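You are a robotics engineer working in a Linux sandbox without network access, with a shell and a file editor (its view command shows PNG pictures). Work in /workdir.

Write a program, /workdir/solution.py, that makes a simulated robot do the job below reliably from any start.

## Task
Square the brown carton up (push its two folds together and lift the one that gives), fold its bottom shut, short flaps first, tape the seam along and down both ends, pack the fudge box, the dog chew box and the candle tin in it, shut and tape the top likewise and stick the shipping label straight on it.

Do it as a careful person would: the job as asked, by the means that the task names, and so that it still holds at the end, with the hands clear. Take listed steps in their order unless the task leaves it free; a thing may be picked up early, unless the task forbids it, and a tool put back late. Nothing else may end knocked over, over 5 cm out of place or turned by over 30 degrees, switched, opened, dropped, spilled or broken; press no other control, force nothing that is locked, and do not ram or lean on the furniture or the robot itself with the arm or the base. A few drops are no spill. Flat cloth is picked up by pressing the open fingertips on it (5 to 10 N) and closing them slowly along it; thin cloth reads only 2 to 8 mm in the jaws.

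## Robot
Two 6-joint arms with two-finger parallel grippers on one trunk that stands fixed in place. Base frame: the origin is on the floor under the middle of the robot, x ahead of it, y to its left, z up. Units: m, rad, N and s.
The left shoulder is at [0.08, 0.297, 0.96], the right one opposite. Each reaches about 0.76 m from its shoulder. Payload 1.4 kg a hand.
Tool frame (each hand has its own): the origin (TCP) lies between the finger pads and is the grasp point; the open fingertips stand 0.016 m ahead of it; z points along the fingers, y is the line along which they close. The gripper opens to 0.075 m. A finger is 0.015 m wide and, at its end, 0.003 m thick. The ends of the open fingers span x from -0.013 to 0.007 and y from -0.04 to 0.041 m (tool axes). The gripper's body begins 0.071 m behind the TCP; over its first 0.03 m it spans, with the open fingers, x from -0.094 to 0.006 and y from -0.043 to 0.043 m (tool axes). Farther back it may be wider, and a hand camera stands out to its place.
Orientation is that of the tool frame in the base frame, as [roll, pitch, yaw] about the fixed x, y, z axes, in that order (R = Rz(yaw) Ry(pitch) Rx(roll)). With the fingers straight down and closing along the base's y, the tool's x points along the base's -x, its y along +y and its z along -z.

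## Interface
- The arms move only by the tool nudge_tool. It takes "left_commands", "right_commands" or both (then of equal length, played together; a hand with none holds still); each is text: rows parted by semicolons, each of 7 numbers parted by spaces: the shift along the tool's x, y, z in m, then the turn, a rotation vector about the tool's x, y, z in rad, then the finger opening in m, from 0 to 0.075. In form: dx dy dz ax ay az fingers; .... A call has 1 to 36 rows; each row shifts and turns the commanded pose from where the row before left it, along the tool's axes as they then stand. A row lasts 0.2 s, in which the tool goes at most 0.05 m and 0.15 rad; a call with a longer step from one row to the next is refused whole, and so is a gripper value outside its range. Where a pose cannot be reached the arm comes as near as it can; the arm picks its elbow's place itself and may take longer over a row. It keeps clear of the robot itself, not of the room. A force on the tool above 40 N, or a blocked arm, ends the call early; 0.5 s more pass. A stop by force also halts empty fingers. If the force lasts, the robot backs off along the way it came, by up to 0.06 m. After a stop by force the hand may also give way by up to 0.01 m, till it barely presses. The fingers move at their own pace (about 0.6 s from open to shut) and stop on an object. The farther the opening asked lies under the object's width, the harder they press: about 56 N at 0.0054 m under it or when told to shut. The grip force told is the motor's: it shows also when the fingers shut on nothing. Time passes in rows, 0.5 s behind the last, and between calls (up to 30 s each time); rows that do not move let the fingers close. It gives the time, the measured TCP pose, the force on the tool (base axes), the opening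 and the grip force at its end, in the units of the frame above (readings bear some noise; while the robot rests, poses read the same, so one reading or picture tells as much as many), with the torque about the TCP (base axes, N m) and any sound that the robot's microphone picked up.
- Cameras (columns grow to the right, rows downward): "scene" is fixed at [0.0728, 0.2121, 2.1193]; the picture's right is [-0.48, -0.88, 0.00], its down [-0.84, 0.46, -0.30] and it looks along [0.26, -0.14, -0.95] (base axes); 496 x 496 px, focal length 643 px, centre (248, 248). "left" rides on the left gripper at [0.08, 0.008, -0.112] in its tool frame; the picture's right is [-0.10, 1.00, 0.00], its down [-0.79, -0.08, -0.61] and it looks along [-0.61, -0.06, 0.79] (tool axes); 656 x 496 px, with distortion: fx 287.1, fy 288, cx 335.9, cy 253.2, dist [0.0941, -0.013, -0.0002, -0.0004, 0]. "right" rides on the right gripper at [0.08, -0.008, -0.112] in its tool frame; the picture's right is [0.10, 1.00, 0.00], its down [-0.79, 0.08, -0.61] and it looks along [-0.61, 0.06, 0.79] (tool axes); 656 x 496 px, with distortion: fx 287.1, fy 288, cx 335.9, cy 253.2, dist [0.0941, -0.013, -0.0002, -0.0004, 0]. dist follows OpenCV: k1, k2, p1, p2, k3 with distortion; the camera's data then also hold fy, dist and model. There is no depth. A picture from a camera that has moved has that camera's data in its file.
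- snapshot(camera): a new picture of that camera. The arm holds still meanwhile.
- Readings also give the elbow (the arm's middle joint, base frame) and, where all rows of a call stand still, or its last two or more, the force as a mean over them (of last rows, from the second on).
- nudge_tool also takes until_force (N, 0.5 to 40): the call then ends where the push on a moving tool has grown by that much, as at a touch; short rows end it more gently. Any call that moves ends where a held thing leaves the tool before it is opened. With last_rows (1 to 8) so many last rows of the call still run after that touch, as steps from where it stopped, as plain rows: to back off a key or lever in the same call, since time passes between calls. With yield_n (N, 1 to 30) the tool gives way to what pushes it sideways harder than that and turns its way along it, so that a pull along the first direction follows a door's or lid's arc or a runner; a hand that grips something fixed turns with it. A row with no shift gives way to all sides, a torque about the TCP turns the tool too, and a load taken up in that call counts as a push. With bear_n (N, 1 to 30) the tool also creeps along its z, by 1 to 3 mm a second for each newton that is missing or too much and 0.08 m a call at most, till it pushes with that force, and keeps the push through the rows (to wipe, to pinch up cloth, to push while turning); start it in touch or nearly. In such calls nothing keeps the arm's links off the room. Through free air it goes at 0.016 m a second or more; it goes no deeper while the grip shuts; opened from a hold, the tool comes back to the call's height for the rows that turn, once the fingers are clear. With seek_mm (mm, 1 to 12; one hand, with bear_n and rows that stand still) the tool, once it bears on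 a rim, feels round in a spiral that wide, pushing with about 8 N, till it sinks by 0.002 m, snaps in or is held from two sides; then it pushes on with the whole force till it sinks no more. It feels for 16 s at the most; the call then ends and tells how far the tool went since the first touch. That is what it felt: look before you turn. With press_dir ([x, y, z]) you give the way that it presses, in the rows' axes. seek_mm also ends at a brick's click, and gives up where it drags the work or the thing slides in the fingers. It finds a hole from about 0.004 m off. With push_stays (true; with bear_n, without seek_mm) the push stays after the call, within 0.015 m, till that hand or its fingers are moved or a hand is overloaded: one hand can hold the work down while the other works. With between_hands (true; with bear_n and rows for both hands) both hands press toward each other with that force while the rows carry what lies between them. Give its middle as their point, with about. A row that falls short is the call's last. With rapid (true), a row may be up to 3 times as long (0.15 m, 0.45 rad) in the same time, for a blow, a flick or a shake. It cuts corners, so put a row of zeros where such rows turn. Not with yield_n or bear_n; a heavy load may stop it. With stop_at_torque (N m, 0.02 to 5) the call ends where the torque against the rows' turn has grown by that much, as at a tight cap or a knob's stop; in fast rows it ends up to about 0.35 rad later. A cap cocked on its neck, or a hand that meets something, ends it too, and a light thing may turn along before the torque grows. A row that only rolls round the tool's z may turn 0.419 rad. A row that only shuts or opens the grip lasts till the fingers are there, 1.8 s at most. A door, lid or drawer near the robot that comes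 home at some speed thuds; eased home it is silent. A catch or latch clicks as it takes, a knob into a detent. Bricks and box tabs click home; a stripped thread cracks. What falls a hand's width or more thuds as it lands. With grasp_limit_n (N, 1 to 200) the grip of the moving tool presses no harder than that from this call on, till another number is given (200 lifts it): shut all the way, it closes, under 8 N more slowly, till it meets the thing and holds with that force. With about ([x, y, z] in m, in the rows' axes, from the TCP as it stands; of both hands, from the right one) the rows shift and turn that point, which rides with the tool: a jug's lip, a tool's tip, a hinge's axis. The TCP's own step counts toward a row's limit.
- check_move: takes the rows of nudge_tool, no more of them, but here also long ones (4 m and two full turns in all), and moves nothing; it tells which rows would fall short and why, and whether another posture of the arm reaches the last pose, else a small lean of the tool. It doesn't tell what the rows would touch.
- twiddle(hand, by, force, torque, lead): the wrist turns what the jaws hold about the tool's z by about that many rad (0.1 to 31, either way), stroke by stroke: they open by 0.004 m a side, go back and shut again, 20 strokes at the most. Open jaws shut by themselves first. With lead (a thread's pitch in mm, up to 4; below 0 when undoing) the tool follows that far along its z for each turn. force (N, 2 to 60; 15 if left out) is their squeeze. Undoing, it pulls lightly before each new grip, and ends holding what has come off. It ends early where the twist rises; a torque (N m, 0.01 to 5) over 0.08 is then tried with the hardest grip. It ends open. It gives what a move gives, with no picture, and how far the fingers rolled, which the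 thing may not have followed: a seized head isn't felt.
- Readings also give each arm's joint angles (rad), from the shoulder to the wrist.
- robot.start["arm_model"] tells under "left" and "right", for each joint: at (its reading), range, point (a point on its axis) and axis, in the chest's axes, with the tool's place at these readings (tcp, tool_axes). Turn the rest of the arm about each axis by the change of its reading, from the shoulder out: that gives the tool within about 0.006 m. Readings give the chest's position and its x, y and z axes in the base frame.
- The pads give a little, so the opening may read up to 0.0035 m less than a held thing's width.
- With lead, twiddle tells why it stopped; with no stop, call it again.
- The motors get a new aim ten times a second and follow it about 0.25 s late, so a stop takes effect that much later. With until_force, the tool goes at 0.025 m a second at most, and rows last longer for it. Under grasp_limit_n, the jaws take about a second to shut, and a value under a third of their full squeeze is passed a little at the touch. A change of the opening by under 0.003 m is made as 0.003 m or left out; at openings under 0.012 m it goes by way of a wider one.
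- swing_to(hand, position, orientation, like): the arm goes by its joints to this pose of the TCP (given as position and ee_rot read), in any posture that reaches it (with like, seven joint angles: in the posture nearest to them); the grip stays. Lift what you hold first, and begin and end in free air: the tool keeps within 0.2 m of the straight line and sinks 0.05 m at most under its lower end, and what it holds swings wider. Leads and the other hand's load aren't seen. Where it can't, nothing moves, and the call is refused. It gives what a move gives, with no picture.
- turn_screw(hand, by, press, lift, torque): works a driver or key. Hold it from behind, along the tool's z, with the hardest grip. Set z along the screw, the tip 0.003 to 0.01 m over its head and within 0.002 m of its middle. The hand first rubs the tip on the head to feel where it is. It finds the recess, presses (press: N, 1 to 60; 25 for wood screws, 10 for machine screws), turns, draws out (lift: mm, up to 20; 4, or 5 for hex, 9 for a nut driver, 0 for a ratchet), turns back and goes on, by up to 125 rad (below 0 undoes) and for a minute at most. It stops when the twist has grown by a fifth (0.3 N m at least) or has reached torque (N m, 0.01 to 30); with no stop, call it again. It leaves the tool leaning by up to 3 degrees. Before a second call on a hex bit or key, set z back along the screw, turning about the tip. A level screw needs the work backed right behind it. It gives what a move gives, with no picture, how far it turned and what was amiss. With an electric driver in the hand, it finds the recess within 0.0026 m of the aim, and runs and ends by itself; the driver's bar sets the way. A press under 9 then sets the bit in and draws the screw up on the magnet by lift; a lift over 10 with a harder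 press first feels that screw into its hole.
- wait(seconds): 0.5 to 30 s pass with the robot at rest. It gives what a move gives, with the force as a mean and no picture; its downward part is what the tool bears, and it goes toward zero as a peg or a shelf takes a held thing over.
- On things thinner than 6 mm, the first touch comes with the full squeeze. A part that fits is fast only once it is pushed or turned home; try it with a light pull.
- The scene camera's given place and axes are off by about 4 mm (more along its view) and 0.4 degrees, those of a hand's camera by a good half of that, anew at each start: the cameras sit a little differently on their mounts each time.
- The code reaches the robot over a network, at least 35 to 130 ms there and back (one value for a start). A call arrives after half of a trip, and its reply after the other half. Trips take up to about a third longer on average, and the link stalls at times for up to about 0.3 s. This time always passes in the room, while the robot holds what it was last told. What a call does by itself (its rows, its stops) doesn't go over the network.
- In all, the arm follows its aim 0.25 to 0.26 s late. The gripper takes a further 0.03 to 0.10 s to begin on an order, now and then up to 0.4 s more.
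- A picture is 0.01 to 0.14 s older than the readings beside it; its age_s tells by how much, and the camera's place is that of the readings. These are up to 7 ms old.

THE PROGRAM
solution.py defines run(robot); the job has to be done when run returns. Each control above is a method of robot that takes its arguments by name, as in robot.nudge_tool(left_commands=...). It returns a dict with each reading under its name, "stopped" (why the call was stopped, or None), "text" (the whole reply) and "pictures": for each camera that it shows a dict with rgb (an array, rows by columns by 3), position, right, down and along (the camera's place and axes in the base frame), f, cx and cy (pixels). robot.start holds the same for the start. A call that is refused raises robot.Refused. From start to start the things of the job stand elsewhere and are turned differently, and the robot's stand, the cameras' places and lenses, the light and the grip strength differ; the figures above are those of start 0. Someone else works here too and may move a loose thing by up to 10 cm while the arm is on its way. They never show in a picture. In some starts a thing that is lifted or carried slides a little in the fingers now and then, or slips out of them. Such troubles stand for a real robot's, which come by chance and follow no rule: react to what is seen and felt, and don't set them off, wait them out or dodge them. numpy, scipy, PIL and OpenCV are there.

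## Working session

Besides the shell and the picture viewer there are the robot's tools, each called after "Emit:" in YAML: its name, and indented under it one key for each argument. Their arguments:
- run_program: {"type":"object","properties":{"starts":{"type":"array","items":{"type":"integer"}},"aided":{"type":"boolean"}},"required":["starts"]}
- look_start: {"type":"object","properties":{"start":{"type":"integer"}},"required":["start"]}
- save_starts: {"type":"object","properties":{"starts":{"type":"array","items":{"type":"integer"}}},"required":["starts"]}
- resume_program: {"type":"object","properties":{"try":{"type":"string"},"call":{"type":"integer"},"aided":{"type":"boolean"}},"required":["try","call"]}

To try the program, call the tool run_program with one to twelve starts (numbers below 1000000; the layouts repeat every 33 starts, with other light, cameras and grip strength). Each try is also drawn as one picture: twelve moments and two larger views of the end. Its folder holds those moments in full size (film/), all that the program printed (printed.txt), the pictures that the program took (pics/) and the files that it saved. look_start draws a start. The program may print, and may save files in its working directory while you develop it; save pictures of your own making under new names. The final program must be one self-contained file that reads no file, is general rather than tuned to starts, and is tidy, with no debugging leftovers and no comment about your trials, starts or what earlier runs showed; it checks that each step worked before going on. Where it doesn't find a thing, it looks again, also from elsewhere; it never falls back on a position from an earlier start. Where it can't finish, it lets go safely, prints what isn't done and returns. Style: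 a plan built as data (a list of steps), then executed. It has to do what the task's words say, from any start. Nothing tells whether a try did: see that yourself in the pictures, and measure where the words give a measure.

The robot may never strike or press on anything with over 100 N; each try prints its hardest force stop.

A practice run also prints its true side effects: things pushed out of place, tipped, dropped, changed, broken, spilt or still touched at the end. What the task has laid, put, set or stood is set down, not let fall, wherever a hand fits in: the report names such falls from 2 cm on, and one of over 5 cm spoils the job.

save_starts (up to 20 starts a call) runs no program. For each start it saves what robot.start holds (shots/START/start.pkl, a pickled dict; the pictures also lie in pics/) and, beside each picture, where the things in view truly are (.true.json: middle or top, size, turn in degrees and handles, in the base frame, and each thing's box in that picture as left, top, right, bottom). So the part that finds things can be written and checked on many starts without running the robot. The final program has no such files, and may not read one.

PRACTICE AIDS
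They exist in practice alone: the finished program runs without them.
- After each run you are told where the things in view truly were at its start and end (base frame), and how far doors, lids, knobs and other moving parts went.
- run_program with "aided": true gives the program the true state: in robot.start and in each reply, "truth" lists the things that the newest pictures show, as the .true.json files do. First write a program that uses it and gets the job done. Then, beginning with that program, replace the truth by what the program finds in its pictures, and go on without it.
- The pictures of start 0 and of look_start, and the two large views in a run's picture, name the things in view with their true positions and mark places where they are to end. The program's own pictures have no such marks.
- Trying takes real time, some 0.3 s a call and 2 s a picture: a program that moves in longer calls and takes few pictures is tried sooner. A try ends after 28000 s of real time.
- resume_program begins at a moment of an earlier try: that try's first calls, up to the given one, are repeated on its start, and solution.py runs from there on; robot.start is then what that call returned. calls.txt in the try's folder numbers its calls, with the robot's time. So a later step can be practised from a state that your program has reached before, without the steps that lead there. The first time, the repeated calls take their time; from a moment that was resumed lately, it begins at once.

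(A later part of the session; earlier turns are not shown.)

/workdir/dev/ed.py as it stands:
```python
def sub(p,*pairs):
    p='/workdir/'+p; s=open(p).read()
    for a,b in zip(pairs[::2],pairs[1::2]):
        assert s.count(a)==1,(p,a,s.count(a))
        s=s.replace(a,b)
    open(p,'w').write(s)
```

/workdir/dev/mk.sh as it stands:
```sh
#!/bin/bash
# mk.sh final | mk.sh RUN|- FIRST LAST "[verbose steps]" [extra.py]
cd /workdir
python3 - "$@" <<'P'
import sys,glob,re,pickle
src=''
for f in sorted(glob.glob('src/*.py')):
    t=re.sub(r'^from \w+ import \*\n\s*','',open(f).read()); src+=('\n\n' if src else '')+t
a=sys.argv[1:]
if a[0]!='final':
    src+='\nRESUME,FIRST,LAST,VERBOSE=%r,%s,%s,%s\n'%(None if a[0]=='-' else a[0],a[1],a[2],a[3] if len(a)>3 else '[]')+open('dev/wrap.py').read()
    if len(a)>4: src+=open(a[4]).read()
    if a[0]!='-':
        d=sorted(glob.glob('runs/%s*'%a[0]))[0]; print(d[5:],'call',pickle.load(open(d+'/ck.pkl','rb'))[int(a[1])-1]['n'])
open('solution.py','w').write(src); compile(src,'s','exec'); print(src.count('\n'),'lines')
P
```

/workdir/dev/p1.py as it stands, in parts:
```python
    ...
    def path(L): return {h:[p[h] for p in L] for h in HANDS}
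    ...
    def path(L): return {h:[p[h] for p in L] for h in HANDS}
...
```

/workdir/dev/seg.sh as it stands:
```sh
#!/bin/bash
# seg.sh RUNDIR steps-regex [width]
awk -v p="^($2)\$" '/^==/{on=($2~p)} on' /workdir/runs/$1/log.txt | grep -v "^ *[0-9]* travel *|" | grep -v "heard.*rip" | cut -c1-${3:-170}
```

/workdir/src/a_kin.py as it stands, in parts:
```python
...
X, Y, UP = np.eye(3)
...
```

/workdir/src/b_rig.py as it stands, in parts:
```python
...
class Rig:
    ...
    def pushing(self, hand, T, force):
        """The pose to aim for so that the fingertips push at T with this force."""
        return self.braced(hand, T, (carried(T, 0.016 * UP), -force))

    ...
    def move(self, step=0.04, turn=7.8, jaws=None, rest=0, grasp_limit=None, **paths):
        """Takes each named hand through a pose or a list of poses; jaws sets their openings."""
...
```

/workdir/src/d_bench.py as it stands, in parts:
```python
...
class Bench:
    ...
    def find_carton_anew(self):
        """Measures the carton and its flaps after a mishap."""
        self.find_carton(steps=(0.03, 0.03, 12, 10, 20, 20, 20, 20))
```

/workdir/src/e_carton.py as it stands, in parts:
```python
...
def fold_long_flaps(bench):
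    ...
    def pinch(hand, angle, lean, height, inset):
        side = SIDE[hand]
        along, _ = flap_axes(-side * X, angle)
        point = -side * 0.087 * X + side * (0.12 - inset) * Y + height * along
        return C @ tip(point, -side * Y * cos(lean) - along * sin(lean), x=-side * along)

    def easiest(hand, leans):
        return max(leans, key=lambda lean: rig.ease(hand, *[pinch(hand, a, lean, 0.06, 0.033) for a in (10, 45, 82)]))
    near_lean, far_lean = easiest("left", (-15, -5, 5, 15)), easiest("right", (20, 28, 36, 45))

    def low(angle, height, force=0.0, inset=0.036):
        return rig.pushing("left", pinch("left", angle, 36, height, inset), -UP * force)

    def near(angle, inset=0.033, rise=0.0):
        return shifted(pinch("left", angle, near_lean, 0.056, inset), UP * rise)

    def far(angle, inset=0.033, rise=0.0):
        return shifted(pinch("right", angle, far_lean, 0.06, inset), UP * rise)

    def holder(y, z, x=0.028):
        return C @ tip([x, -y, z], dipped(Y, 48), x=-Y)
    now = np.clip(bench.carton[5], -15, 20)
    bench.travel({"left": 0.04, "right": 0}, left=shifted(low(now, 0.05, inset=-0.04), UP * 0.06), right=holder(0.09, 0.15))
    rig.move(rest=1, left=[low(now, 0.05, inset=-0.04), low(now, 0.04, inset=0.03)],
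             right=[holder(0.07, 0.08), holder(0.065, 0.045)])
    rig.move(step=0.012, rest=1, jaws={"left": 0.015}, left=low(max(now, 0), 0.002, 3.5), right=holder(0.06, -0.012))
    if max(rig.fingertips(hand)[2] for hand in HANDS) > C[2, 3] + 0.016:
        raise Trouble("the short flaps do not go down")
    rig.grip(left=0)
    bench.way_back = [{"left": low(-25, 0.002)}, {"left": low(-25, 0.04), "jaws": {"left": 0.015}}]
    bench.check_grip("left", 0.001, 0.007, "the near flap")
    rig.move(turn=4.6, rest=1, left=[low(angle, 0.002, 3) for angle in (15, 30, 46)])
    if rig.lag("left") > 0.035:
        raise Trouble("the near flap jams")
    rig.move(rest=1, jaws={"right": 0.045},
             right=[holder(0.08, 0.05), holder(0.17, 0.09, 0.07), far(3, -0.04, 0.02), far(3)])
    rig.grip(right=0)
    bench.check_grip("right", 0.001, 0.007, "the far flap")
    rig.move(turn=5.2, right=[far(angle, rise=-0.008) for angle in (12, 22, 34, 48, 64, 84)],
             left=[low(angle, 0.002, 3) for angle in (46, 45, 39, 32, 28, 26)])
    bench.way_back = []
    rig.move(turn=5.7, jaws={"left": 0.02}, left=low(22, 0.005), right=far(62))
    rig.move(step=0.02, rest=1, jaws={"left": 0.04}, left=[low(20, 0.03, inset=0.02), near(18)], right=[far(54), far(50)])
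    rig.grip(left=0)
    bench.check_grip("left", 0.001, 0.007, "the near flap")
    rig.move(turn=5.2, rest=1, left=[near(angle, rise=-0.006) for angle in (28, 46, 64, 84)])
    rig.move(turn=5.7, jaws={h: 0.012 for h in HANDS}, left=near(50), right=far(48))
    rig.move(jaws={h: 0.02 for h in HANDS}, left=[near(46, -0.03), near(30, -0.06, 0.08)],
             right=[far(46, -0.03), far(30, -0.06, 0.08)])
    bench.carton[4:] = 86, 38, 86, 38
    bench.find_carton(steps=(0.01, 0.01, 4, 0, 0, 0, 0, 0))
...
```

```bash
cd /workdir && python3 - <<'E'
import sys; sys.path.insert(0,'dev')
from ed import sub
sub('src/e_carton.py','''    bench.way_back = [{"left": low(-25, 0.002)}, {"left": low(-25, 0.04), "jaws": {"left": 0.015}}]
''','''    to_far_flap = {"right": [holder(0.08, 0.05), holder(0.17, 0.09, 0.07), far(3, -0.04, 0.02), far(3)], "jaws": {"right": 0.045}}
    bench.way_back = [{"left": low(5, 0.002)}, to_far_flap, {"right": far(3), "jaws": {"right": 0}},
                      {"left": low(5, 0.035, inset=-0.07), "right": far(3), "jaws": {"left": 0.012}}]
''','''    rig.move(rest=1, jaws={"right": 0.045},
             right=[holder(0.08, 0.05), holder(0.17, 0.09, 0.07), far(3, -0.04, 0.02), far(3)])
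''','''    rig.move(rest=1, **to_far_flap)
''')
sub('src/d_bench.py','steps=(0.03, 0.03, 12, 10, 20, 20, 20, 20)','steps=(0.03, 0.03, 12, 10, 12, 12, 12, 12)')
E
sed -n 140,330p src/c_see.py; dev/mk.sh 097_start24 6 6 "['all']"
```

```text
            if x is start:
                break
    return x


def edges(view, colour, pieces, reach):
    """Points along the pieces' silhouette with their normals, and how far out the colour really ends."""
    pixels, rows, first = view.project(np.vstack(pieces)), [], 0
    for piece in pieces:
        hull = first + cv2.convexHull(pixels[first:first + len(piece)].astype(np.float32), returnPoints=False).ravel()
        for a, b in zip(hull, np.roll(hull, -1)):
            count = int(np.linalg.norm(pixels[b] - pixels[a]) / 4) + 1
            rows += [(a, b, (k + 0.5) / count) for k in range(count)]
        first += len(piece)
    a, b, k = np.array(rows).T
    mix = np.zeros((len(rows), len(pixels)))
    mix[np.arange(len(rows)), a.astype(int)] += 1 - k
    mix[np.arange(len(rows)), b.astype(int)] += k
    along = pixels[b.astype(int)] - pixels[a.astype(int)]
    normal = along[:, ::-1] * [1, -1] / (np.linalg.norm(along, axis=1, keepdims=True) + 1e-9)
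    offsets = np.arange(-reach - 2, reach + 2.1, 0.5)
    line = (mix @ pixels)[:, None] + normal[:, None] * offsets[:, None]
    beyond = view.read(view.cover(pieces), (mix @ pixels + 2.5 * normal)[None])[0] == 0
    free = view.read(view.free, line) > 0
    profile = view.read(view.like(colour), line)
    windows = np.lib.stride_tricks.sliding_window_view(profile, 10, axis=1)
    contrast = windows[..., 0] - windows[..., 9]
    where = offsets[:-9] + 0.5 * ((windows.sum(-1) - 10 * windows[..., 9]) / np.maximum(contrast, 0.1) - 0.5)
    contrast = contrast * (free[:, :-9] & free[:, 9:] & (windows[..., 4] > 0) & (windows[..., 5] <= 0))
    pick = np.arange(len(rows)), np.argmax(np.minimum(contrast, 1) * np.exp(-(offsets[4:-5] / reach) ** 2), axis=1)
    keep = beyond & free[:, len(offsets) // 2]
    return mix[keep], normal[keep], where[pick][keep], (contrast[pick] > 0.8)[keep]


Fit = namedtuple("Fit", "x information support")


def refine(views, shape, x, spread, reaches=(10, 6, 4, 3, 3), mean=None):
    """Draws the shape's silhouette onto the colour edges; spread is how far each parameter may stray."""
    mean, spread = x if mean is None else mean, np.array(spread, float)
    for reach in reaches:
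        shapes = [shape(x + d) for d in np.vstack([0 * spread, np.diag(spread) * 1e-3])]
        J, offsets, hits = [], [], []
        for view, colour in itertools.product(views, shapes[0]):
            mix, normal, offset, hit = edges(view, colour, shapes[0][colour], reach)
            pixels = np.array([view.project(np.vstack(s[colour])) for s in shapes])
            J.append(((mix @ (pixels[1:] - pixels[0])) * normal).sum(-1).T * 1e3)
            offsets.append(offset * hit)
            hits.append(hit)
        J, offsets, hits = np.vstack(J), np.concatenate(offsets), np.concatenate(hits)
        step = np.zeros(len(x))
        for _ in range(5):
            weight = 0.3 * hits / (1 + ((offsets - J @ step) / (0.35 * reach)) ** 2) ** 2
            H = J.T @ (J * weight[:, None])
            step = np.linalg.solve(H + np.eye(len(x)), J.T @ (weight * offsets) - (x - mean) / spread)
        x = x + step * spread
    support = np.sum(hits & (np.abs(offsets - J @ step) < 1.5)) / max(len(hits), 20)
    return Fit(x, H / np.outer(spread, spread), support)


def doubt(fit):
    """How unsure the fit's place on the board is."""
    return np.sqrt(np.trace(np.linalg.inv(fit.information + 1e-3 * np.eye(len(fit.x)))[:2, :2]))


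# ---------------------------------------------------------------- the things

def frame(x, height=0.0):
    return pose([x[0], x[1], BOARD + height], rot(UP, x[2]))


def rigid(**parts):
    """The shape of a thing that only shifts and turns on the board."""
    return lambda x: {colour: [carried(frame(x), p) for p in pieces] for colour, pieces in parts.items()}


def sheet(y0, y1, half, z0, z1):
    return np.array([[-half, y0, z0], [half, y0, z0], [-half, y1, z1], [half, y1, z1]])


def flap_axes(outward, angle):
    """The directions along and out of a flap that is folded inward by this angle from upright."""
    return UP * cos(angle) - outward * sin(angle), outward * cos(angle) + UP * sin(angle)


# The carton's own y runs along its seams to the left. Its fourth parameter is the angle between its walls.
HALF_WIDTH, HALF_LENGTH, FLAP = 0.0875, 0.1225, 0.085
INVERTED, UPRIGHT = 0.187, 0.1045
PACKING_BOARD = rigid(grey=[box((-0.1853, 0.1853), (-0.46, 0.46), (-0.008, 0))])
FLAT = rigid(brown=[sheet(0.2023, 0.035, 0.1337, 0.007, 0.0125), sheet(0.035, -0.2033, 0.1372, 0.0125, 0.0125),
                    sheet(0.2023, -0.032, 0.1363, 0.002, 0.002), sheet(-0.038, -0.2033, 0.1325, 0.002, 0.008),
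                    sheet(0.2055, -0.206, 0.05, 0.006, 0.011)])


def lying(x):
    """The squared carton on its side."""
    under = sheet(-HALF_LENGTH, HALF_LENGTH, 0.136, 0, 0)
    return rigid(brown=[np.vstack([under, under + 2 * HALF_WIDTH * np.array([0, -cos(x[3]), sin(x[3])])])])(x)


class Standing(namedtuple("Standing", "hinge")):
    """The carton on end; x[4:] are the angles of the left, near, right and far flaps."""

    def __call__(self, x):
        across, along = HALF_WIDTH * np.array([sin(x[3]), -cos(x[3]), 0]), HALF_LENGTH * Y
        foot = np.array([along + across, along - across, -along - across, across - along])
        rim = foot + UP * self.hinge
        flaps = [np.array([p, q] * 2) + np.outer([0, 0, FLAP, FLAP], flap_axes(unit(np.cross(q - p, UP)), angle)[0])
                 for p, q, angle in zip(rim, np.roll(rim, -1, axis=0), x[4:])]
        return rigid(brown=[np.vstack([foot, rim + UP * 0.001])] + flaps)(x)


FUDGE, CHEWS, TIN, GUN, LABEL = "fudge box", "dog chew box", "candle tin", "tape gun", "shipping label"
Thing = namedtuple("Thing", "colour pieces level headings body")
FUDGE_BODY = [box((-0.055, 0.055), (-0.026, 0.026), (0, 0.036))]
CHEWS_BODY = [box((-0.05, 0.05), (-0.0275, 0.0275), (0, 0.04))]
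HANDLE = box((-0.152, -0.024), (-0.0275, -0.0065), (0.014, 0.044))
LABEL_FACE = box((-0.057, 0.057), (-0.038, 0.038), [0.075])
THINGS = {
    FUDGE: Thing("pink", FUDGE_BODY, 0.022, range(0, 180, 10), FUDGE_BODY),
    CHEWS: Thing("yellow", CHEWS_BODY, 0.024, range(0, 180, 10), CHEWS_BODY),
    TIN: Thing("teal", [drum(0, 0, 0.023, [0.04])], 0.04, [0], [drum(0, 0, 0.0275, (0, 0.04))]),
    GUN: Thing("red", [HANDLE, drum(0.037, 0.01, 0.036, [0.053])], 0.044, range(0, 360, 8),
               [HANDLE, drum(0.037, 0.01, 0.055, (0, 0.055)), box((0.06, 0.154), (-0.063, 0.0), (0, 0.058))]),
    LABEL: Thing("white", [LABEL_FACE], 0.075, range(-40, 41, 8),
                 [LABEL_FACE, box((-0.034, 0.085), (-0.06, 0.06), (0, 0.075))])}


def body(name, x):
    return [carried(frame(x), piece) for piece in THINGS[name].body]


# ---------------------------------------------------------------- calibration

ARM_SPREAD = np.r_[0.02, 0.015, 0.015, 0.05, 0.05, 0.05, [0.008] * 3, [0.009] * 3, 0.002, 0.002, 0.005, [0.004] * 3]
SCENE_SPREAD = np.array([0.004, 0.004, 0.012, 0.007, 0.007, 0.007])
Sighting = namedtuple("Sighting", "camera place joints fit")


def resect(view, carton, board, turn):
    """Fits the camera's displacement and the board's place to a view of the flat carton."""
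    def shape(x, with_board=True):
        T = view.place @ inverse(twist(x[:6])) @ inverse(view.place)
        parts = {**FLAT(carton), **(PACKING_BOARD(x[6:]) if with_board else {})}
        return {colour: [carried(T, p) for p in pieces] for colour, pieces in parts.items()}
    start, spread = np.r_[np.zeros(6), board], [0.02] * 3 + [0.1] * 3 + [0.004, 0.004, 0.5]
    x = climb([view], lambda x: shape(x, False), start, np.r_[0, 0, 0, [turn] * 3, 0, 0, 0])
    x = refine([view], lambda x: shape(x, False), x, spread, (16, 12, 8, 5), start).x
    return refine([view], shape, x, spread, (8, 5, 3, 3), start)


class Calibration:
    """The errors of the arms' readings and of the cameras' mounts, as found from sightings of the flat carton."""

    def __init__(self, model):
        self.model, self.arm = model, dict(model)
        self.mount = {camera: np.eye(4) for camera in (*HANDS, "scene")}

    def place(self, camera, given, joints):
        """Where a camera truly is."""
        if camera != "scene":
            given = self.arm[camera].fk(joints) @ inverse(self.model[camera].fk(joints)) @ given
        return given @ self.mount[camera]

    def solve(self, sightings, carton, board):
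        """Gives the true places of the carton and the board, and how badly each sighting fits."""
        spread = np.r_[ARM_SPREAD, ARM_SPREAD, SCENE_SPREAD, 0.03, 0.03, 3, 0.01, 0.01, 1]
        floor = np.diag(np.r_[[0.0005] * 3, [0.001] * 3, 0.0005, 0.0005, 0.05] ** 2)
        roots = []
        for s in sightings:
            values, vectors = np.linalg.eigh(s.fit.information @ np.linalg.inv(np.eye(9) + floor @ s.fit.information))
            roots.append(np.sqrt(np.maximum(values, 0))[:, None] * vectors.T)

        def errors(z):
            p = z * spread
            for hand, a in zip(HANDS, (p[:18], p[18:36])):
                self.arm[hand], self.mount[hand] = self.model[hand].corrected(a[:6], a[6:12]), twist(a[12:])
            self.mount["scene"] = twist(p[36:42])
            back = frame(carton) @ inverse(frame(carton + p[42:45]))
            seen = [untwist(inverse(s.place) @ back @ self.place(s.camera, s.place, s.joints)) for s in sightings]
            return np.array([root @ (np.r_[d, board + p[45:]] - s.fit.x) for root, d, s in zip(roots, seen, sightings)])
        z = least_squares(lambda z: np.r_[errors(z).ravel(), z], np.zeros(len(spread)),
                          loss="soft_l1", f_scale=2.5, max_nfev=25).x
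        misfit, p = np.linalg.norm(errors(z), axis=1), z * spread
        B = frame(carton + p[42:45]) @ inverse(frame(carton)) @ frame(board + p[45:])
        return carton + p[42:45], np.r_[B[:2, 3], heading_of(B[:3, 0])], misfit
097_start24 call 92
1838 lines
```

Emit:
resume_program:
  try: "097_start24"
  call: 92
  aided: true

```text
start 24: the program ran to its end; ended at 308 s after 65 calls; force stops 0; side effects: parcel front bottom is still touched; picture: runs/099_start24/film.png
truly, at the start (base frame, m): brown carton middle [0.526, 0.042, 0.75], turned -95.0 degrees; fudge box middle [0.302, 0.251, 0.766], turned -171.0 degrees; brown carton inside top [0.482, 0.045, 0.836], turned -95.0 degrees; dog chew box middle [0.433, 0.309, 0.768], turned -156.0 degrees; candle tin middle [0.285, 0.007, 0.768], turned 33.0 degrees; shipping label middle [0.543, 0.311, 0.823], turned -89.0 degrees; brown carton back bottom flap middle [0.418, -0.12, 0.76], turned to 0.0 degrees (shut 90.0, open 0.0); brown carton right bottom flap middle [0.419, -0.155, 0.753], turned to -0.0 degrees (shut 90.0, open 0.0); brown carton front bottom flap middle [0.433, 0.05, 0.75], turned to 0.0 degrees (shut 90.0, open 0.0); grey packing board middle [0.453, -0.041, 0.744], turned -89.0 degrees; brown carton left bottom flap middle [0.44, 0.084, 0.757], turned to 0.0 degrees (shut 90.0, open 0.0); brown carton back wall middle [0.512, -0.128, 0.76], turned to 178.0 degrees (shut 90.0, open 0.0); label feeder middle [0.569, 0.311, 0.785], turned -89.0 degrees; brown carton left wall middle [0.529, 0.077, 0.757], turned to 2.0 degrees (shut 90.0, open 0.0); brown carton back top flap middle [0.605, -0.136, 0.76], turned to 0.0 degrees (shut 90.0, open 0.0);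 brown carton front top flap middle [0.62, 0.034, 0.75], turned to 0.0 degrees (shut 90.0, open 0.0)
truly, at the end (base frame, m): brown carton middle [0.414, 0.244, 0.908], turned -88.0 degrees; fudge box middle [0.302, 0.251, 0.766], turned -171.0 degrees; brown carton inside top [0.484, 0.225, 0.974], turned -88.0 degrees; dog chew box middle [0.434, 0.317, 0.768], turned -162.0 degrees; candle tin middle [0.325, -0.337, 0.768], turned 32.0 degrees; shipping label middle [0.543, 0.311, 0.823], turned -89.0 degrees; brown carton left bottom flap middle [0.472, 0.294, 1.022], turned to 57.2 degrees (shut 90.0, open 0.0); brown carton front bottom flap middle [0.386, 0.215, 0.993], turned to -0.8 degrees (shut 90.0, open 0.0); brown carton left wall middle [0.493, 0.35, 0.971], turned to 86.8 degrees (shut 90.0, open 0.0); brown carton back bottom flap middle [0.553, 0.196, 1.04], turned to -1.0 degrees (shut 90.0, open 0.0); brown carton right bottom flap middle [0.482, 0.133, 0.968], turned to 59.1 degrees (shut 90.0, open 0.0); brown carton back wall middle [0.58, 0.226, 0.956], turned to 93.2 degrees (shut 90.0, open 0.0); brown carton front top flap middle [0.443, 0.274, 0.824], turned to 1.5 degrees (shut 90.0, open 0.0); brown carton right wall middle [0.502, 0.12, 0.893], turned to 86.8 degrees (shut 90.0, open 0.0); brown carton back top flap middle [0.605, 0.255, 0.87], turned to 3.2 degrees (shut 90.0, open 0.0); brown carton right top flap middle [0.528, 0.148, 0.812], turned to -0.0 degrees (shut 90.0, open 0.0)
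truly, parts that move: brown carton back bottom flap turns from 90 (shut) to 0 (open) degrees: 0 at the start, -1 to 2.4 on the way, -1 at the end; brown carton right bottom flap turns from 90 (shut) to 0 (open) degrees: -0 at the start, -0 to 97.9 on the way, 59.1 at the end; brown carton front bottom flap turns from 90 (shut) to 0 (open) degrees: 0 at the start, -14 to 23.9 on the way, -0.8 at the end; brown carton left bottom flap turns from 90 (shut) to 0 (open) degrees: 0 at the start, 0 to 90.1 on the way, 57.2 at the end; brown carton back wall turns from 90 (shut) to 0 (open) degrees: 178 at the start, 87.6 to 178 on the way, 93.2 at the end; brown carton left wall turns from 90 (shut) to 0 (open) degrees: 2 at the start, 2 to 92.4 on the way, 86.8 at the end; brown carton back top flap turns from 90 (shut) to 0 (open) degrees: 0 at the start, 0 to 15.2 on the way, 3.2 at the end; brown carton front top flap turns from 90 (shut) to 0 (open) degrees: 0 at the start, -1.2 to 1.6 on the way, 1.5 at the end
Stopped, since the near flap jams. Not done: fold the long bottom flaps; press them flat; turn the carton for taping; tape the bottom; turn the carton back; turn the carton over; pack the fudge box; pack the dog chew box; pack the candle tin; fold the short top flaps; fold the long top flaps; press them flat; turn the carton for taping; tape the top; put the tape gun back; stick the label on; clear the hands.
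```

```bash
cd /workdir && dev/seg.sh 099_start24 "6|7" 200 | tail -n +3 | head -40
```

```text
   94 fold_l |l e0,2,-4 w40 z971 |r e1,1,-2 w0 z978
   95 fold_l lb=90 rb=98 |l e9,-8,17 w15 z939 |r e4,4,7 w0 z930
   96 fold_l C[346,-80,884 y-89 t90] lb=83 bt=2 ft=-1 |l e8,-8,16 w3 z939
   97 fold_l C[374,-78,893 y-91 t94] bb=-1 fb=24 lb=85 bt=15 W=92 |l e35,-4,24 w3 z945
  TROUBLE the near flap jams
   98 let_go C[340,-84,884 y-90 t90] fb=5 lb=82 rb=97 bt=2 ft=0 |l e2,-4,3 w3 z940
   100 let_go C[340,-84,885 y-90 t90] rb=80 |r e2,-2,2 w46 z996
   101 let_go C[345,-84,885 y-89 t90] bb=2 fb=4 rb=76 W=91 |r e0,-1,1 w3 z996
   102 let_go C[339,-8,923 y-96 t95] bb=-1 fb=-9 lb=80 rb=60 W=89 |l e9,-33,12 w13 z983 |r e-5,34,15 w6 z1011
   103 let_go C[351,20,884 y-93 t90] bb=0 fb=-2 lb=57 rb=59 W=92 |l e0,4,-3 w35 z980 |r e1,-1,0 w35 z1011
   104 let_go |l e-1,-1,-2 w35 z1041 |r e3,0,-6 w35 z1066
  #0 carton 434,19,-2,92,61,2,63,-3 s0.67 d0.6 err -2,-1,1,0,4,3,3,-3
   113 fold_l |l e3,1,-1 w40 z974 |r e0,-1,1 w0 z981
   114 fold_l lb=89 rb=96 |l e6,-5,15 w15 z940 |r e3,3,10 w0 z933
   115 fold_l fb=0 lb=75 |l e6,-5,14 w3 z939
   116 fold_l C[389,15,897 y-94 t96] fb=12 lb=78 bt=15 |l e43,-6,25 w3 z949
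  TROUBLE the near flap jams
   117 let_go C[356,17,884 y-94 t90] fb=2 lb=76 bt=3 ft=1 |l e8,-1,3 w3 z940
   119 let_go C[356,17,884 y-93 t90] rb=91 |r e1,-1,-2 w46 z993
   120 let_go C[354,17,885 y-94 t90] bb=2 fb=3 rb=81 |r e2,-2,-1 w3 z994
   121 let_go C[343,87,922 y-100 t98] bb=1 fb=-14 lb=73 rb=60 ft=0 W=88 |l e2,-35,10 w13 z981 |r e-7,27,7 w6 z1003
   122 let_go C[364,105,884 y-98 t90] bb=-1 fb=-2 lb=58 rb=59 W=92 |l e0,1,-1 w35 z980 |r e0,0,1 w35 z1004
   123 let_go lb=57 |l e-1,-2,-1 w35 z1039 |r e-1,0,2 w35 z1066
  #1 carton 448,99,-8,91,60,0,63,-1 s0.66 d0.7 err 1,1,0,-1,3,1,3,-1
   132 fold_l |l e-1,2,2 w40 z977 |r e1,0,-2 w0 z978
   133 fold_l lb=88 rb=95 |l e1,-4,12 w15 z939 |r e3,5,12 w0 z936
   134 fold_l C[363,105,884 y-98 t90] fb=-1 lb=75 |l e1,-4,11 w3 z938
   135 fold_l C[406,86,896 y-90 t95] fb=10 lb=77 |l e25,-16,22 w3 z947
  TROUBLE the near flap jams
   136 let_go C[370,102,885 y-99 t90] fb=3 lb=76 |l e6,-1,2 w3 z939
   138 let_go C[369,102,885 y-99 t90] rb=94 |r e-1,-1,4 w45 z999
   139 let_go C[370,99,887 y-98 t90] bb=2 rb=78 |r e8,0,6 w4 z1001
   140 let_go C[371,150,912 y-100 t93] Do[434,317,768 y-162 t0] fb=-13 lb=73 rb=60 lt=2 W=89 |l e-10,-54,2 w12 z972 |r e7,21,17 w8 z1012
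   141 let_go C[387,146,927 y-95 t94] bb=0 fb=-5 lb=74 rb=59 W=92 |l e-2,1,-3 w35 z969 |r e1,-2,2 w35 z1014
   142 let_go C[412,181,971 y-83 t89] lb=70 lt=1 |l e-4,-5,-6 w35 z1027 |r e0,0,2 w35 z1081
   143 travel C[413,247,910 y-88 t74] bb=-1 fb=-2 lb=57 ft=2 |l e2,0,0 w75 z1066 |r e-1,0,1 w75 z1067
   146 travel C[416,244,910 y-88 t74] fb=-1 W=87 |l e-2,2,0 w75 z1078 |r e0,0,-2 w75 z1077
  #2 carton FAIL 543,263,46,101,72,-24,7,11 s0.18 d1.5 err 44,19,44,14,15,-24,-52,12
   150 travel C[415,244,909 y-88 t74] |l e1,3,1 w75 z1103 |r e-1,2,0 w75 z1103
  #3 carton FAIL 539,270,3,98,23,20,63,14 s0.13 d2.4 err 41,26,1,11,-35,20,3,15
```

```bash
cd /workdir && python3 - <<'E'
import sys; sys.path.insert(0,'dev')
from ed import sub
sub('src/e_carton.py','''    to_far_flap = {"right": [holder(0.08, 0.05), holder(0.17, 0.09, 0.07), far(3, -0.04, 0.02), far(3)], "jaws": {"right": 0.045}}
    bench.way_back = [{"left": low(5, 0.002)}, to_far_flap, {"right": far(3), "jaws": {"right": 0}},
                      {"left": low(5, 0.035, inset=-0.07), "right": far(3), "jaws": {"left": 0.012}}]
''','''    bench.way_back = [{"left": low(0, 0.002)},
                      {"right": [holder(0.07, 0.09), holder(-0.05, 0.07), holder(-0.055, -0.022)], "jaws": {"right": 0}},
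                      {"left": low(0, 0.05), "jaws": {"left": 0.015}}]
''','''    rig.move(rest=1, **to_far_flap)
''','''    rig.move(rest=1, jaws={"right": 0.045},
             right=[holder(0.08, 0.05), holder(0.17, 0.09, 0.07), far(3, -0.04, 0.02), far(3)])
''','''    def low(angle, height, force=0.0, inset=0.036):
        return rig.pushing("left", pinch("left", angle, 36, height, inset), -UP * force)
''','''    LEAN, INSET, FORCE = (36, 0.036, 1) if not hasattr(bench, "tried") else (17, 0.058, 0.68)
    bench.tried = True

    def low(angle, height, force=0.0, inset=INSET):
        return rig.pushing("left", pinch("left", angle, LEAN, height, inset), -UP * force * FORCE)
''','''low(now, 0.04, inset=0.03)],''','''low(now, 0.04, inset=0.03) if LEAN == 36 else low(now, 0.05, inset=0.05)],''')
E
dev/mk.sh 097_start24 6 7 "['all']"
```

```text
097_start24 call 92
1842 lines
```

Emit:
resume_program:
  try: "097_start24"
  call: 92
  aided: true

```text
start 24: the program ran to its end; ended at 261 s after 43 calls; force stops 0; side effects: none; picture: runs/100_start24/film.png
truly, at the start (base frame, m): brown carton middle [0.526, 0.042, 0.75], turned -95.0 degrees; fudge box middle [0.302, 0.251, 0.766], turned -171.0 degrees; brown carton inside top [0.482, 0.045, 0.836], turned -95.0 degrees; dog chew box middle [0.433, 0.309, 0.768], turned -156.0 degrees; candle tin middle [0.285, 0.007, 0.768], turned 33.0 degrees; shipping label middle [0.543, 0.311, 0.823], turned -89.0 degrees; brown carton back bottom flap middle [0.418, -0.12, 0.76], turned to 0.0 degrees (shut 90.0, open 0.0); brown carton right bottom flap middle [0.419, -0.155, 0.753], turned to -0.0 degrees (shut 90.0, open 0.0); brown carton front bottom flap middle [0.433, 0.05,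 0.75], turned to 0.0 degrees (shut 90.0, open 0.0); grey packing board middle [0.453, -0.041, 0.744], turned -89.0 degrees; brown carton left bottom flap middle [0.44, 0.084, 0.757], turned to 0.0 degrees (shut 90.0, open 0.0); brown carton back wall middle [0.512, -0.128, 0.76], turned to 178.0 degrees (shut 90.0, open 0.0); label feeder middle [0.569, 0.311, 0.785], turned -89.0 degrees; brown carton left wall middle [0.529, 0.077, 0.757], turned to 2.0 degrees (shut 90.0, open 0.0); brown carton back top flap middle [0.605, -0.136, 0.76], turned to 0.0 degrees (shut 90.0, open 0.0); brown carton front top flap middle [0.62, 0.034, 0.75], turned to 0.0 degrees (shut 90.0, open 0.0)
truly, at the end (base frame, m): brown carton middle [0.338, -0.087, 0.884], turned -89.0 degrees; fudge box middle [0.302, 0.251, 0.766], turned -171.0 degrees; brown carton inside top [0.425, -0.086, 0.929], turned -89.0 degrees; dog chew box middle [0.433, 0.309, 0.768], turned -156.0 degrees; candle tin middle [0.325, -0.337, 0.768], turned 32.0 degrees; shipping label middle [0.543, 0.311, 0.823], turned -89.0 degrees; brown carton right bottom flap middle [0.426, -0.164, 0.933], turned to 87.1 degrees (shut 90.0, open 0.0); brown carton left bottom flap middle [0.424, -0.007, 0.933], turned to 87.1 degrees (shut 90.0, open 0.0); brown carton right wall middle [0.427, -0.207, 0.884], turned to 89.9 degrees (shut 90.0, open 0.0); brown carton left wall middle [0.423, 0.036, 0.884], turned to 89.9 degrees (shut 90.0, open 0.0); brown carton front bottom flap middle [0.37, -0.086, 0.964], turned to 47.4 degrees (shut 90.0, open 0.0); brown carton back bottom flap middle [0.48, -0.085, 0.964], turned to 47.4 degrees (shut 90.0, open 0.0); brown carton right top flap middle [0.426, -0.207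, 0.795], turned to -0.0 degrees (shut 90.0, open 0.0); brown carton left top flap middle [0.423, 0.036, 0.795], turned to -0.1 degrees (shut 90.0, open 0.0); brown carton back wall middle [0.512, -0.084, 0.884], turned to 90.1 degrees (shut 90.0, open 0.0); red tape gun middle [0.447, -0.417, 0.777], turned 11.0 degrees
truly, parts that move: brown carton back bottom flap turns from 90 (shut) to 0 (open) degrees: 0 at the start, -3.7 to 90.3 on the way, 47.4 at the end; brown carton right bottom flap turns from 90 (shut) to 0 (open) degrees: -0 at the start, -0 to 97.9 on the way, 87.1 at the end; brown carton front bottom flap turns from 90 (shut) to 0 (open) degrees: 0 at the start, 0 to 90.3 on the way, 47.4 at the end; brown carton left bottom flap turns from 90 (shut) to 0 (open) degrees: 0 at the start, 0 to 104.8 on the way, 87.1 at the end; brown carton back wall turns from 90 (shut) to 0 (open) degrees: 178 at the start, 87.7 to 178 on the way, 90.1 at the end; brown carton left wall turns from 90 (shut) to 0 (open) degrees: 2 at the start, 2 to 92.2 on the way, 89.9 at the end; brown carton back top flap turns from 90 (shut) to 0 (open) degrees: 0 at the start, 0 to 15.2 on the way, 2.9 at the end; brown carton front top flap turns from 90 (shut) to 0 (open) degrees: 0 at the start, -12.1 to 1 on the way, -0.3 at the end
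```

```bash
cd /workdir && dev/seg.sh 100_start24 "6|7" 200 | tail -n +3 | head -40
```

```text
   94 fold_l |l e0,2,-4 w40 z971 |r e1,1,-2 w0 z978
   95 fold_l lb=90 rb=98 |l e9,-8,17 w15 z939 |r e4,4,7 w0 z930
   96 fold_l C[346,-80,884 y-89 t90] lb=83 bt=2 ft=-1 |l e8,-8,16 w3 z939
   97 fold_l C[374,-78,894 y-92 t95] bb=-1 fb=24 lb=85 bt=15 W=92 |l e35,-3,24 w3 z946
  TROUBLE the near flap jams
   98 let_go C[338,-83,884 y-90 t90] fb=0 lb=81 rb=97 bt=2 ft=0 W=91 |l e0,-4,2 w3 z940
   99 let_go lb=105 rb=65 |r e5,4,11 w0 z924
   100 let_go fb=4 |l e-1,1,-7 w15 z978
   101 let_go C[331,-84,884 y-86 t90] bb=-4 fb=6 lb=104 rb=64 bt=1 ft=1 W=88 |l e1,0,-1 w35 z978 |r e1,0,1 w35 z925
   102 let_go C[331,-87,884 y-86 t90] bb=-2 lb=74 rb=60 W=89 |l e0,-1,-6 w35 z1036 |r e1,2,-8 w35 z985
  #0 carton 415,-82,4,90,65,7,5,-4 s0.64 d0.4 err 0,-1,-1,0,-8,1,-55,-2
   111 fold_l |l e-2,1,0 w40 z985 |r e-1,0,-1 w0 z979
   112 fold_l lb=91 rb=96 |l e5,-2,15 w15 z941 |r e3,2,10 w0 z933
   113 fold_l C[333,-87,884 y-86 t90] lb=90 bt=2 ft=0 W=90 |l e5,-2,14 w3 z940
   114 fold_l C[344,-93,891 y-87 t92] fb=36 lb=91 rb=97 W=92 |l e17,-4,17 w4 z945
   115 fold_l C[342,-93,892 y-87 t92] bb=-1 rb=89 |r e-2,2,4 w45 z999
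   116 fold_l C[340,-93,893 y-88 t92] bb=7 |r e3,2,6 w3 z1001
   117 fold_l C[347,-91,885 y-86 t85] bb=77 fb=27 lb=90 ft=-12 W=90 |l e14,-5,14 w3 z942 |r e4,-1,25 w3 z958
   118 fold_l C[340,-91,884 y-87 t90] bb=62 fb=18 lb=91 rb=88 ft=1 |l e3,-2,4 w20 z944 |r e1,-1,4 w3 z967
   119 fold_l C[336,-82,885 y-87 t90] bb=50 fb=16 lb=86 ft=0 W=88 |l e0,1,2 w40 z990 |r e-1,2,4 w3 z978
   120 fold_l C[333,-82,886 y-86 t90] fb=17 |l e1,0,0 w3 z989
   121 fold_l C[337,-87,888 y-87 t91] bb=52 fb=74 lb=89 rb=89 W=90 |l e3,-2,16 w3 z951
   122 fold_l C[338,-85,884 y-88 t90] bb=45 fb=43 lb=87 rb=87 |l e1,1,0 w12 z971 |r e-1,1,4 w13 z980
   123 fold_l C[338,-87,884 y-89 t90] bb=38 fb=36 lb=86 rb=86 |l e0,0,-1 w20 z1062 |r e-3,2,3 w20 z1070
  #1 carton 422,-86,1,90,85,44,85,37 s0.67 d0.3 err 0,-1,0,0,-1,8,-1,-1
   127 END t247 cpu2
== 7 press them flat
   129 press_ |l e-1,-1,0 w0 z999 |r e-1,0,3 w0 z1002
   130 press_ C[345,-87,884 y-89 t90] bb=90 fb=90 lb=90 rb=90 bt=8 ft=-5 |l e24,-24,61 w0 z938 |r e24,18,49 w0 z939
   131 press_ C[338,-87,884 y-89 t90] bb=47 fb=47 lb=87 rb=87 bt=3 ft=0 |l e0,-1,-5 w0 z1026 |r e-2,1,0 w0 z1032
  #2 carton 423,-84,0,90,89,51,89,53 s0.70 d0.3 err 1,0,-1,1,2,4,2,6
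   135 END t261 cpu0
```

```bash
cd /workdir && python3 - <<'E'
import sys; sys.path.insert(0,'dev')
from ed import sub
sub('src/e_carton.py','''    LEAN, INSET, FORCE = (36, 0.036, 1) if not hasattr(bench, "tried") else (17, 0.058, 0.68)
    bench.tried = True

    def low(angle, height, force=0.0, inset=INSET):
        return rig.pushing("left", pinch("left", angle, LEAN, height, inset), -UP * force * FORCE)
''','''    def low(angle, height, force=0.0, inset=0.058):
        return rig.pushing("left", pinch("left", angle, 18, height, inset), -UP * force)
''','''low(now, 0.04, inset=0.03) if LEAN == 36 else low(now, 0.05, inset=0.05)],''','''low(now, 0.05, inset=0.05)],''',
'''left=low(max(now, 0), 0.002, 3.5)''','''left=low(max(now, 0), 0.002, 2.5)''',
'''left=[low(angle, 0.002, 3) for angle in (15, 30, 46)]''','''left=[low(angle, 0.002, 3.5) for angle in (15, 30, 46)]''',
'''left=[low(20, 0.03, inset=0.02), near(18)]''','''left=[low(20, 0.03, inset=0.035), near(18)]''',
'''far_lean = easiest("left", (-15, -5, 5, 15)), easiest("right", (20, 28, 36, 45))
''','''far_lean = easiest("left", (-15, -5, 5, 15)), easiest("right", (20, 28, 36, 45))
''')
E
sed -n 168,232p src/e_carton.py
cd dev && (for r in "range(0,9)" "range(9,17)" "range(17,25)" "range(25,33)"; do OMP_NUM_THREADS=1 python3 mock.py "$r" > /tmp/mock_${r//[^0-9]/}.txt 2>&1 & done; wait; cat /tmp/mock_09.txt /tmp/mock_917.txt /tmp/mock_1725.txt /tmp/mock_2533.txt | sed 's/calls.*t[0-9]* \[/[/' | cut -c1-330)
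```

```text
        raise Trouble("the short flaps jam")


def fold_long_flaps(bench):
    """Holds the short flaps down, and creases the long ones over them by their side edges."""
    rig, C = bench.rig, frame(bench.carton, bench.shape.hinge)

    def pinch(hand, angle, lean, height, inset):
        side = SIDE[hand]
        along, _ = flap_axes(-side * X, angle)
        point = -side * 0.087 * X + side * (0.12 - inset) * Y + height * along
        return C @ tip(point, -side * Y * cos(lean) - along * sin(lean), x=-side * along)

    def easiest(hand, leans):
        return max(leans, key=lambda lean: rig.ease(hand, *[pinch(hand, a, lean, 0.06, 0.033) for a in (10, 45, 82)]))
    near_lean, far_lean = easiest("left", (-15, -5, 5, 15)), easiest("right", (20, 28, 36, 45))

    def low(angle, height, force=0.0, inset=0.058):
        return rig.pushing("left", pinch("left", angle, 18, height, inset), -UP * force)

    def near(angle, inset=0.033, rise=0.0):
        return shifted(pinch("left", angle, near_lean, 0.056, inset), UP * rise)

    def far(angle, inset=0.033, rise=0.0):
        return shifted(pinch("right", angle, far_lean, 0.06, inset), UP * rise)

    def holder(y, z, x=0.028):
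        return C @ tip([x, -y, z], dipped(Y, 48), x=-Y)
    now = np.clip(bench.carton[5], -15, 20)
    bench.travel({"left": 0.04, "right": 0}, left=shifted(low(now, 0.05, inset=-0.04), UP * 0.06), right=holder(0.09, 0.15))
    rig.move(rest=1, left=[low(now, 0.05, inset=-0.04), low(now, 0.05, inset=0.05)],
             right=[holder(0.07, 0.08), holder(0.065, 0.045)])
    rig.move(step=0.012, rest=1, jaws={"left": 0.015}, left=low(max(now, 0), 0.002, 2.5), right=holder(0.06, -0.012))
    if max(rig.fingertips(hand)[2] for hand in HANDS) > C[2, 3] + 0.016:
        raise Trouble("the short flaps do not go down")
    rig.grip(left=0)
    bench.way_back = [{"left": low(0, 0.002)},
                      {"right": [holder(0.07, 0.09), holder(-0.05, 0.07), holder(-0.055, -0.022)], "jaws": {"right": 0}},
                      {"left": low(0, 0.05), "jaws": {"left": 0.015}}]
    bench.check_grip("left", 0.001, 0.007, "the near flap")
    rig.move(turn=4.6, rest=1, left=[low(angle, 0.002, 3.5) for angle in (15, 30, 46)])
    if rig.lag("left") > 0.035:
        raise Trouble("the near flap jams")
    rig.move(rest=1, jaws={"right": 0.045},
             right=[holder(0.08, 0.05), holder(0.17, 0.09, 0.07), far(3, -0.04, 0.02), far(3)])
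    rig.grip(right=0)
    bench.check_grip("right", 0.001, 0.007, "the far flap")
    rig.move(turn=5.2, right=[far(angle, rise=-0.008) for angle in (12, 22, 34, 48, 64, 84)],
             left=[low(angle, 0.002, 3) for angle in (46, 45, 39, 32, 28, 26)])
    bench.way_back = []
    rig.move(turn=5.7, jaws={"left": 0.02}, left=low(22, 0.005), right=far(62))
    rig.move(step=0.02, rest=1, jaws={"left": 0.04}, left=[low(20, 0.03, inset=0.035), near(18)], right=[far(54), far(50)])
    rig.grip(left=0)
    bench.check_grip("left", 0.001, 0.007, "the near flap")
    rig.move(turn=5.2, rest=1, left=[near(angle, rise=-0.006) for angle in (28, 46, 64, 84)])
    rig.move(turn=5.7, jaws={h: 0.012 for h in HANDS}, left=near(50), right=far(48))
    rig.move(jaws={h: 0.02 for h in HANDS}, left=[near(46, -0.03), near(30, -0.06, 0.08)],
             right=[far(46, -0.03), far(30, -0.06, 0.08)])
    bench.carton[4:] = 86, 38, 86, 38
    bench.find_carton(steps=(0.01, 0.01, 4, 0, 0, 0, 0, 0))


def press_long_flaps(bench):
    """Presses both long flaps flat, so that they stay low enough for one hand to hold them."""
    rig, C = bench.rig, frame(bench.carton, bench.shape.hinge)
0 b [500 -64] ['dog 93', 'tap 9', 'tap 9'] fold_short_flaps: r lean 8 | fold_long_flaps: r lean 7 | press_long_flaps: r lean 7 | slide: l lean 10, r lean 11 | pack: l-carton 1 | pack.watch: l lean 22
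1 b [500  10] ['can 86', 'drag', 'tap 26', 'tap 26'] fold_short_flaps: r lean 8 | fold_long_flaps: r lean 7 | press_long_flaps: r lean 7 | slide: l lean 10, r lean 11 | pack: l-carton 1 | pack.watch: l lean 22
2 b [450 -40] ['can 66', 'drag', 'tap 9', 'tap 9'] fold_short_flaps: r lean 8 | fold_long_flaps: r lean 7 | press_long_flaps: r lean 7 | slide: l lean 10, r lean 11 | pack: l-carton 1 | pack.watch: l lean 22
3 b [403 -75] ['dog 64', 'tap 9', 'tap 9'] fold_short_flaps: r lean 7 | fold_long_flaps: r lean 7 | press_long_flaps: r lean 6 | slide: l lean 9, r lean 11 | pack: l-carton 1 | pack.watch: l lean 22 | stick_label: l lean 7
4 b [453 -33] ['dog 46', 'tap 9', 'tap 9'] fold_short_flaps: r lean 8 | fold_long_flaps: r lean 7 | press_long_flaps: r lean 7 | slide: l lean 10, r lean 11 | pack: l-carton 0 | pack.watch: l lean 22
5 b [404 -28] ['dog 99', 'tap 11', 'tap 11'] fold_short_flaps: r lean 7 | fold_long_flaps: r lean 7 | press_long_flaps: r lean 7 | slide: l lean 9, r lean 11 | pack: l-carton 1 | pack.watch: l lean 22 | stick_label: l lean 5
6 b [ 493 -130] ['fud 78', 'dog 87', 'tap 9', 'tap 9'] fold_short_flaps: r lean 8 | fold_long_flaps: r lean 7 | press_long_flaps: r lean 7 | slide: l lean 10, r lean 11 | pack: l-carton 1 | pack.watch: l lean 22
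7 b [550 -40] ['fud 50', 'can 39', 'drag', 'tap 9', 'tap 9'] fold_short_flaps: r lean 10 | fold_long_flaps: r lean 10 | press_long_flaps: r lean 7 | slide: l lean 11, r lean 12 | pack: l-carton 2 | pack.watch: l lean 23
8 b [ 447 -142] ['fud 77', 'tap 9', 'tap 9'] fold_short_flaps: r lean 8 | fold_long_flaps: r lean 7 | press_long_flaps: r lean 7 | slide: l lean 10, r lean 11 | pack: l-carton 1 | pack.watch: l lean 22
9 b [499  30] ['dog 66', 'can 75', 'drag', 'tap 44', 'tap 44'] fold_short_flaps: r lean 8 | fold_long_flaps: r lean 7 | press_long_flaps: r lean 7 | slide: l lean 10, r lean 11 | pack: l-carton 1 | pack.watch: l lean 22 | stick_label.watch: r lean 16
10 b [550 -40] ['fud 50', 'drag', 'tap 9', 'tap 9'] fold_short_flaps: r lean 10 | fold_long_flaps: r lean 10 | press_long_flaps: r lean 7 | slide: l lean 11, r lean 12 | pack: l-carton 2 | pack.watch: l lean 23
11 b [450 -90] ['dog 34', 'tap 9', 'tap 9'] fold_short_flaps: r lean 8 | fold_long_flaps: r lean 7 | press_long_flaps: r lean 7 | slide: l lean 10, r lean 11 | pack: l-carton 1 | pack.watch: l lean 22
12 b [ 550 -168] ['fud 90', 'drag', 'tap 9', 'tap 9'] fold_short_flaps: r lean 10 | fold_long_flaps: r lean 10 | press_long_flaps: r lean 7 | slide: l lean 11, r lean 12 | tape_seam.take_gun: r lean 4 | pack: l-carton 2 | pack.watch: l lean 23
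13 b [495 -16] ['dog 88', 'can 34', 'tap 9', 'tap 9'] fold_short_flaps: r lean 8 | fold_long_flaps: r lean 7 | press_long_flaps: r lean 7 | slide: l lean 10, r lean 11 | pack: l-carton 1 | pack.watch: l lean 22
14 b [ 450 -140] ['dog 87', 'can 28', 'tap 9', 'tap 9'] fold_short_flaps: r lean 8 | fold_long_flaps: r lean 7 | press_long_flaps: r lean 7 | slide: l lean 10, r lean 11 | pack: l-carton 1 | pack.watch: l lean 22
15 b [ 548 -145] ['fud 50', 'drag', 'tap 9', 'tap 9'] fold_short_flaps: r lean 10 | fold_long_flaps: r lean 10 | press_long_flaps: r lean 7 | slide: l lean 11, r lean 12 | pack: l-carton 2 | pack.watch: l lean 23
16 b [399 -52] ['dog 158', 'tap 9', 'tap 9'] fold_short_flaps: r lean 7 | fold_long_flaps: r lean 6 | press_long_flaps: r lean 6 | slide: l lean 8, r lean 10 | pack: l-carton 1 | pack.watch: l lean 22 | stick_label: l lean 7
17 b [450 -90] ['dog 103', 'tap 9', 'tap 9'] fold_short_flaps: r lean 8 | fold_long_flaps: r lean 7 | press_long_flaps: r lean 7 | slide: l lean 10, r lean 11 | pack: l-carton 1 | pack.watch: l lean 22
18 b [454   0] ['dog 65', 'can 35', 'tap 26', 'tap 26'] fold_short_flaps: r lean 8 | fold_long_flaps: r lean 7 | press_long_flaps: r lean 7 | slide: l lean 10, r lean 11 | pack: l-carton 1 | pack.watch: l lean 22
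19 b [550 -40] ['fud 60', 'can 124', 'drag', 'tap 9', 'tap 9'] fold_short_flaps: r lean 10 | fold_long_flaps: r lean 10 | press_long_flaps: r lean 7 | slide: l lean 11, r lean 12 | pack: l-carton 2 | pack.watch: l lean 23
20 b [ 450 -140] ['dog 21', 'tap 9', 'tap 9'] fold_short_flaps: r lean 8 | fold_long_flaps: r lean 7 | press_long_flaps: r lean 7 | slide: l lean 10, r lean 11 | pack: l-carton 1 | pack.watch: l lean 22
21 b [ 500 -190] ['fud 113', 'dog 11', 'tap 9', 'tap 9'] fold_short_flaps: r lean 8 | fold_long_flaps: r lean 7 | press_long_flaps: r lean 7 | slide: l lean 10, r lean 11 | pack: l-carton 1 | pack.watch: l lean 22
22 b [ 506 -148] ['dog 60', 'tap 9', 'tap 9'] fold_short_flaps: r lean 8 | fold_long_flaps: r lean 7 | press_long_flaps: r lean 7 | slide: l lean 10, r lean 11 | pack: l-carton 1 | pack.watch: l lean 22
23 b [500  10] ['can 84', 'drag', 'tap 26', 'tap 26'] fold_short_flaps: r lean 8 | fold_long_flaps: r lean 7 | press_long_flaps: r lean 7 | slide: l lean 10, r lean 11 | pack: l-carton 1 | pack.watch: l lean 22
24 b [453 -41] ['can 351', 'drag', 'tap 9', 'tap 9'] fold_short_flaps: r lean 8 | fold_long_flaps: r lean 7 | press_long_flaps: r lean 7 | slide: l lean 10, r lean 11 | pack: l-carton 1 | pack.watch: l lean 22
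25 b [ 450 -140] ['tap 9', 'tap 9'] fold_short_flaps: r lean 8 | fold_long_flaps: r lean 7 | press_long_flaps: r lean 7 | slide: l lean 10, r lean 11 | pack: l-carton 1 | pack.watch: l lean 22
26 b [447 -94] ['dog 47', 'can 35', 'drag', 'tap 9', 'tap 9'] fold_short_flaps: r lean 8 | fold_long_flaps: r lean 7 | press_long_flaps: r lean 7 | slide: l lean 10, r lean 11 | pack: l-carton 1 | pack.watch: l lean 22
27 b [ 453 -172] ['dog 101', 'tap 9', 'tap 9'] fold_short_flaps: r lean 8 | fold_long_flaps: r lean 7 | press_long_flaps: r lean 7 | slide: l lean 10, r lean 11 | pack: l-carton 1 | pack.watch: l lean 22
28 b [500 -39] ['dog 77', 'tap 9', 'tap 9'] fold_short_flaps: r lean 8 | fold_long_flaps: r lean 7 | press_long_flaps: r lean 7 | slide: l lean 10, r lean 11 | pack: l-carton 1 | pack.watch: l lean 22
29 b [456 -24] ['fud 124', 'dog 51', 'tap 9', 'tap 9'] fold_short_flaps: r lean 8 | fold_long_flaps: r lean 7 | press_long_flaps: r lean 7 | slide: l lean 10, r lean 11 | pack: l-carton 1 | pack.watch: l lean 22
30 b [457  -3] ['dog 96', 'can 34', 'tap 25', 'tap 25'] fold_short_flaps: r lean 8 | fold_long_flaps: r lean 7 | press_long_flaps: r lean 7 | slide: l lean 10, r lean 11 | pack: l-carton 1 | pack.watch: l lean 22
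31 b [ 449 -168] ['dog 30', 'can 36', 'drag', 'tap 9', 'tap 9'] fold_short_flaps: r lean 8 | fold_long_flaps: r lean 7 | press_long_flaps: r lean 7 | slide: l lean 10, r lean 11 | pack: l-carton 1 | pack.watch: l lean 22
32 b [546 -41] ['drag', 'tap 9', 'tap 9'] fold_short_flaps: r lean 9 | fold_long_flaps: r lean 10 | press_long_flaps: r lean 7 | slide: l lean 11, r lean 12 | pack: l-carton 1 | pack.watch: l lean 23
```

```bash
cd /workdir && dev/mk.sh - 0 99 "['all']"
```

```text
1839 lines
```

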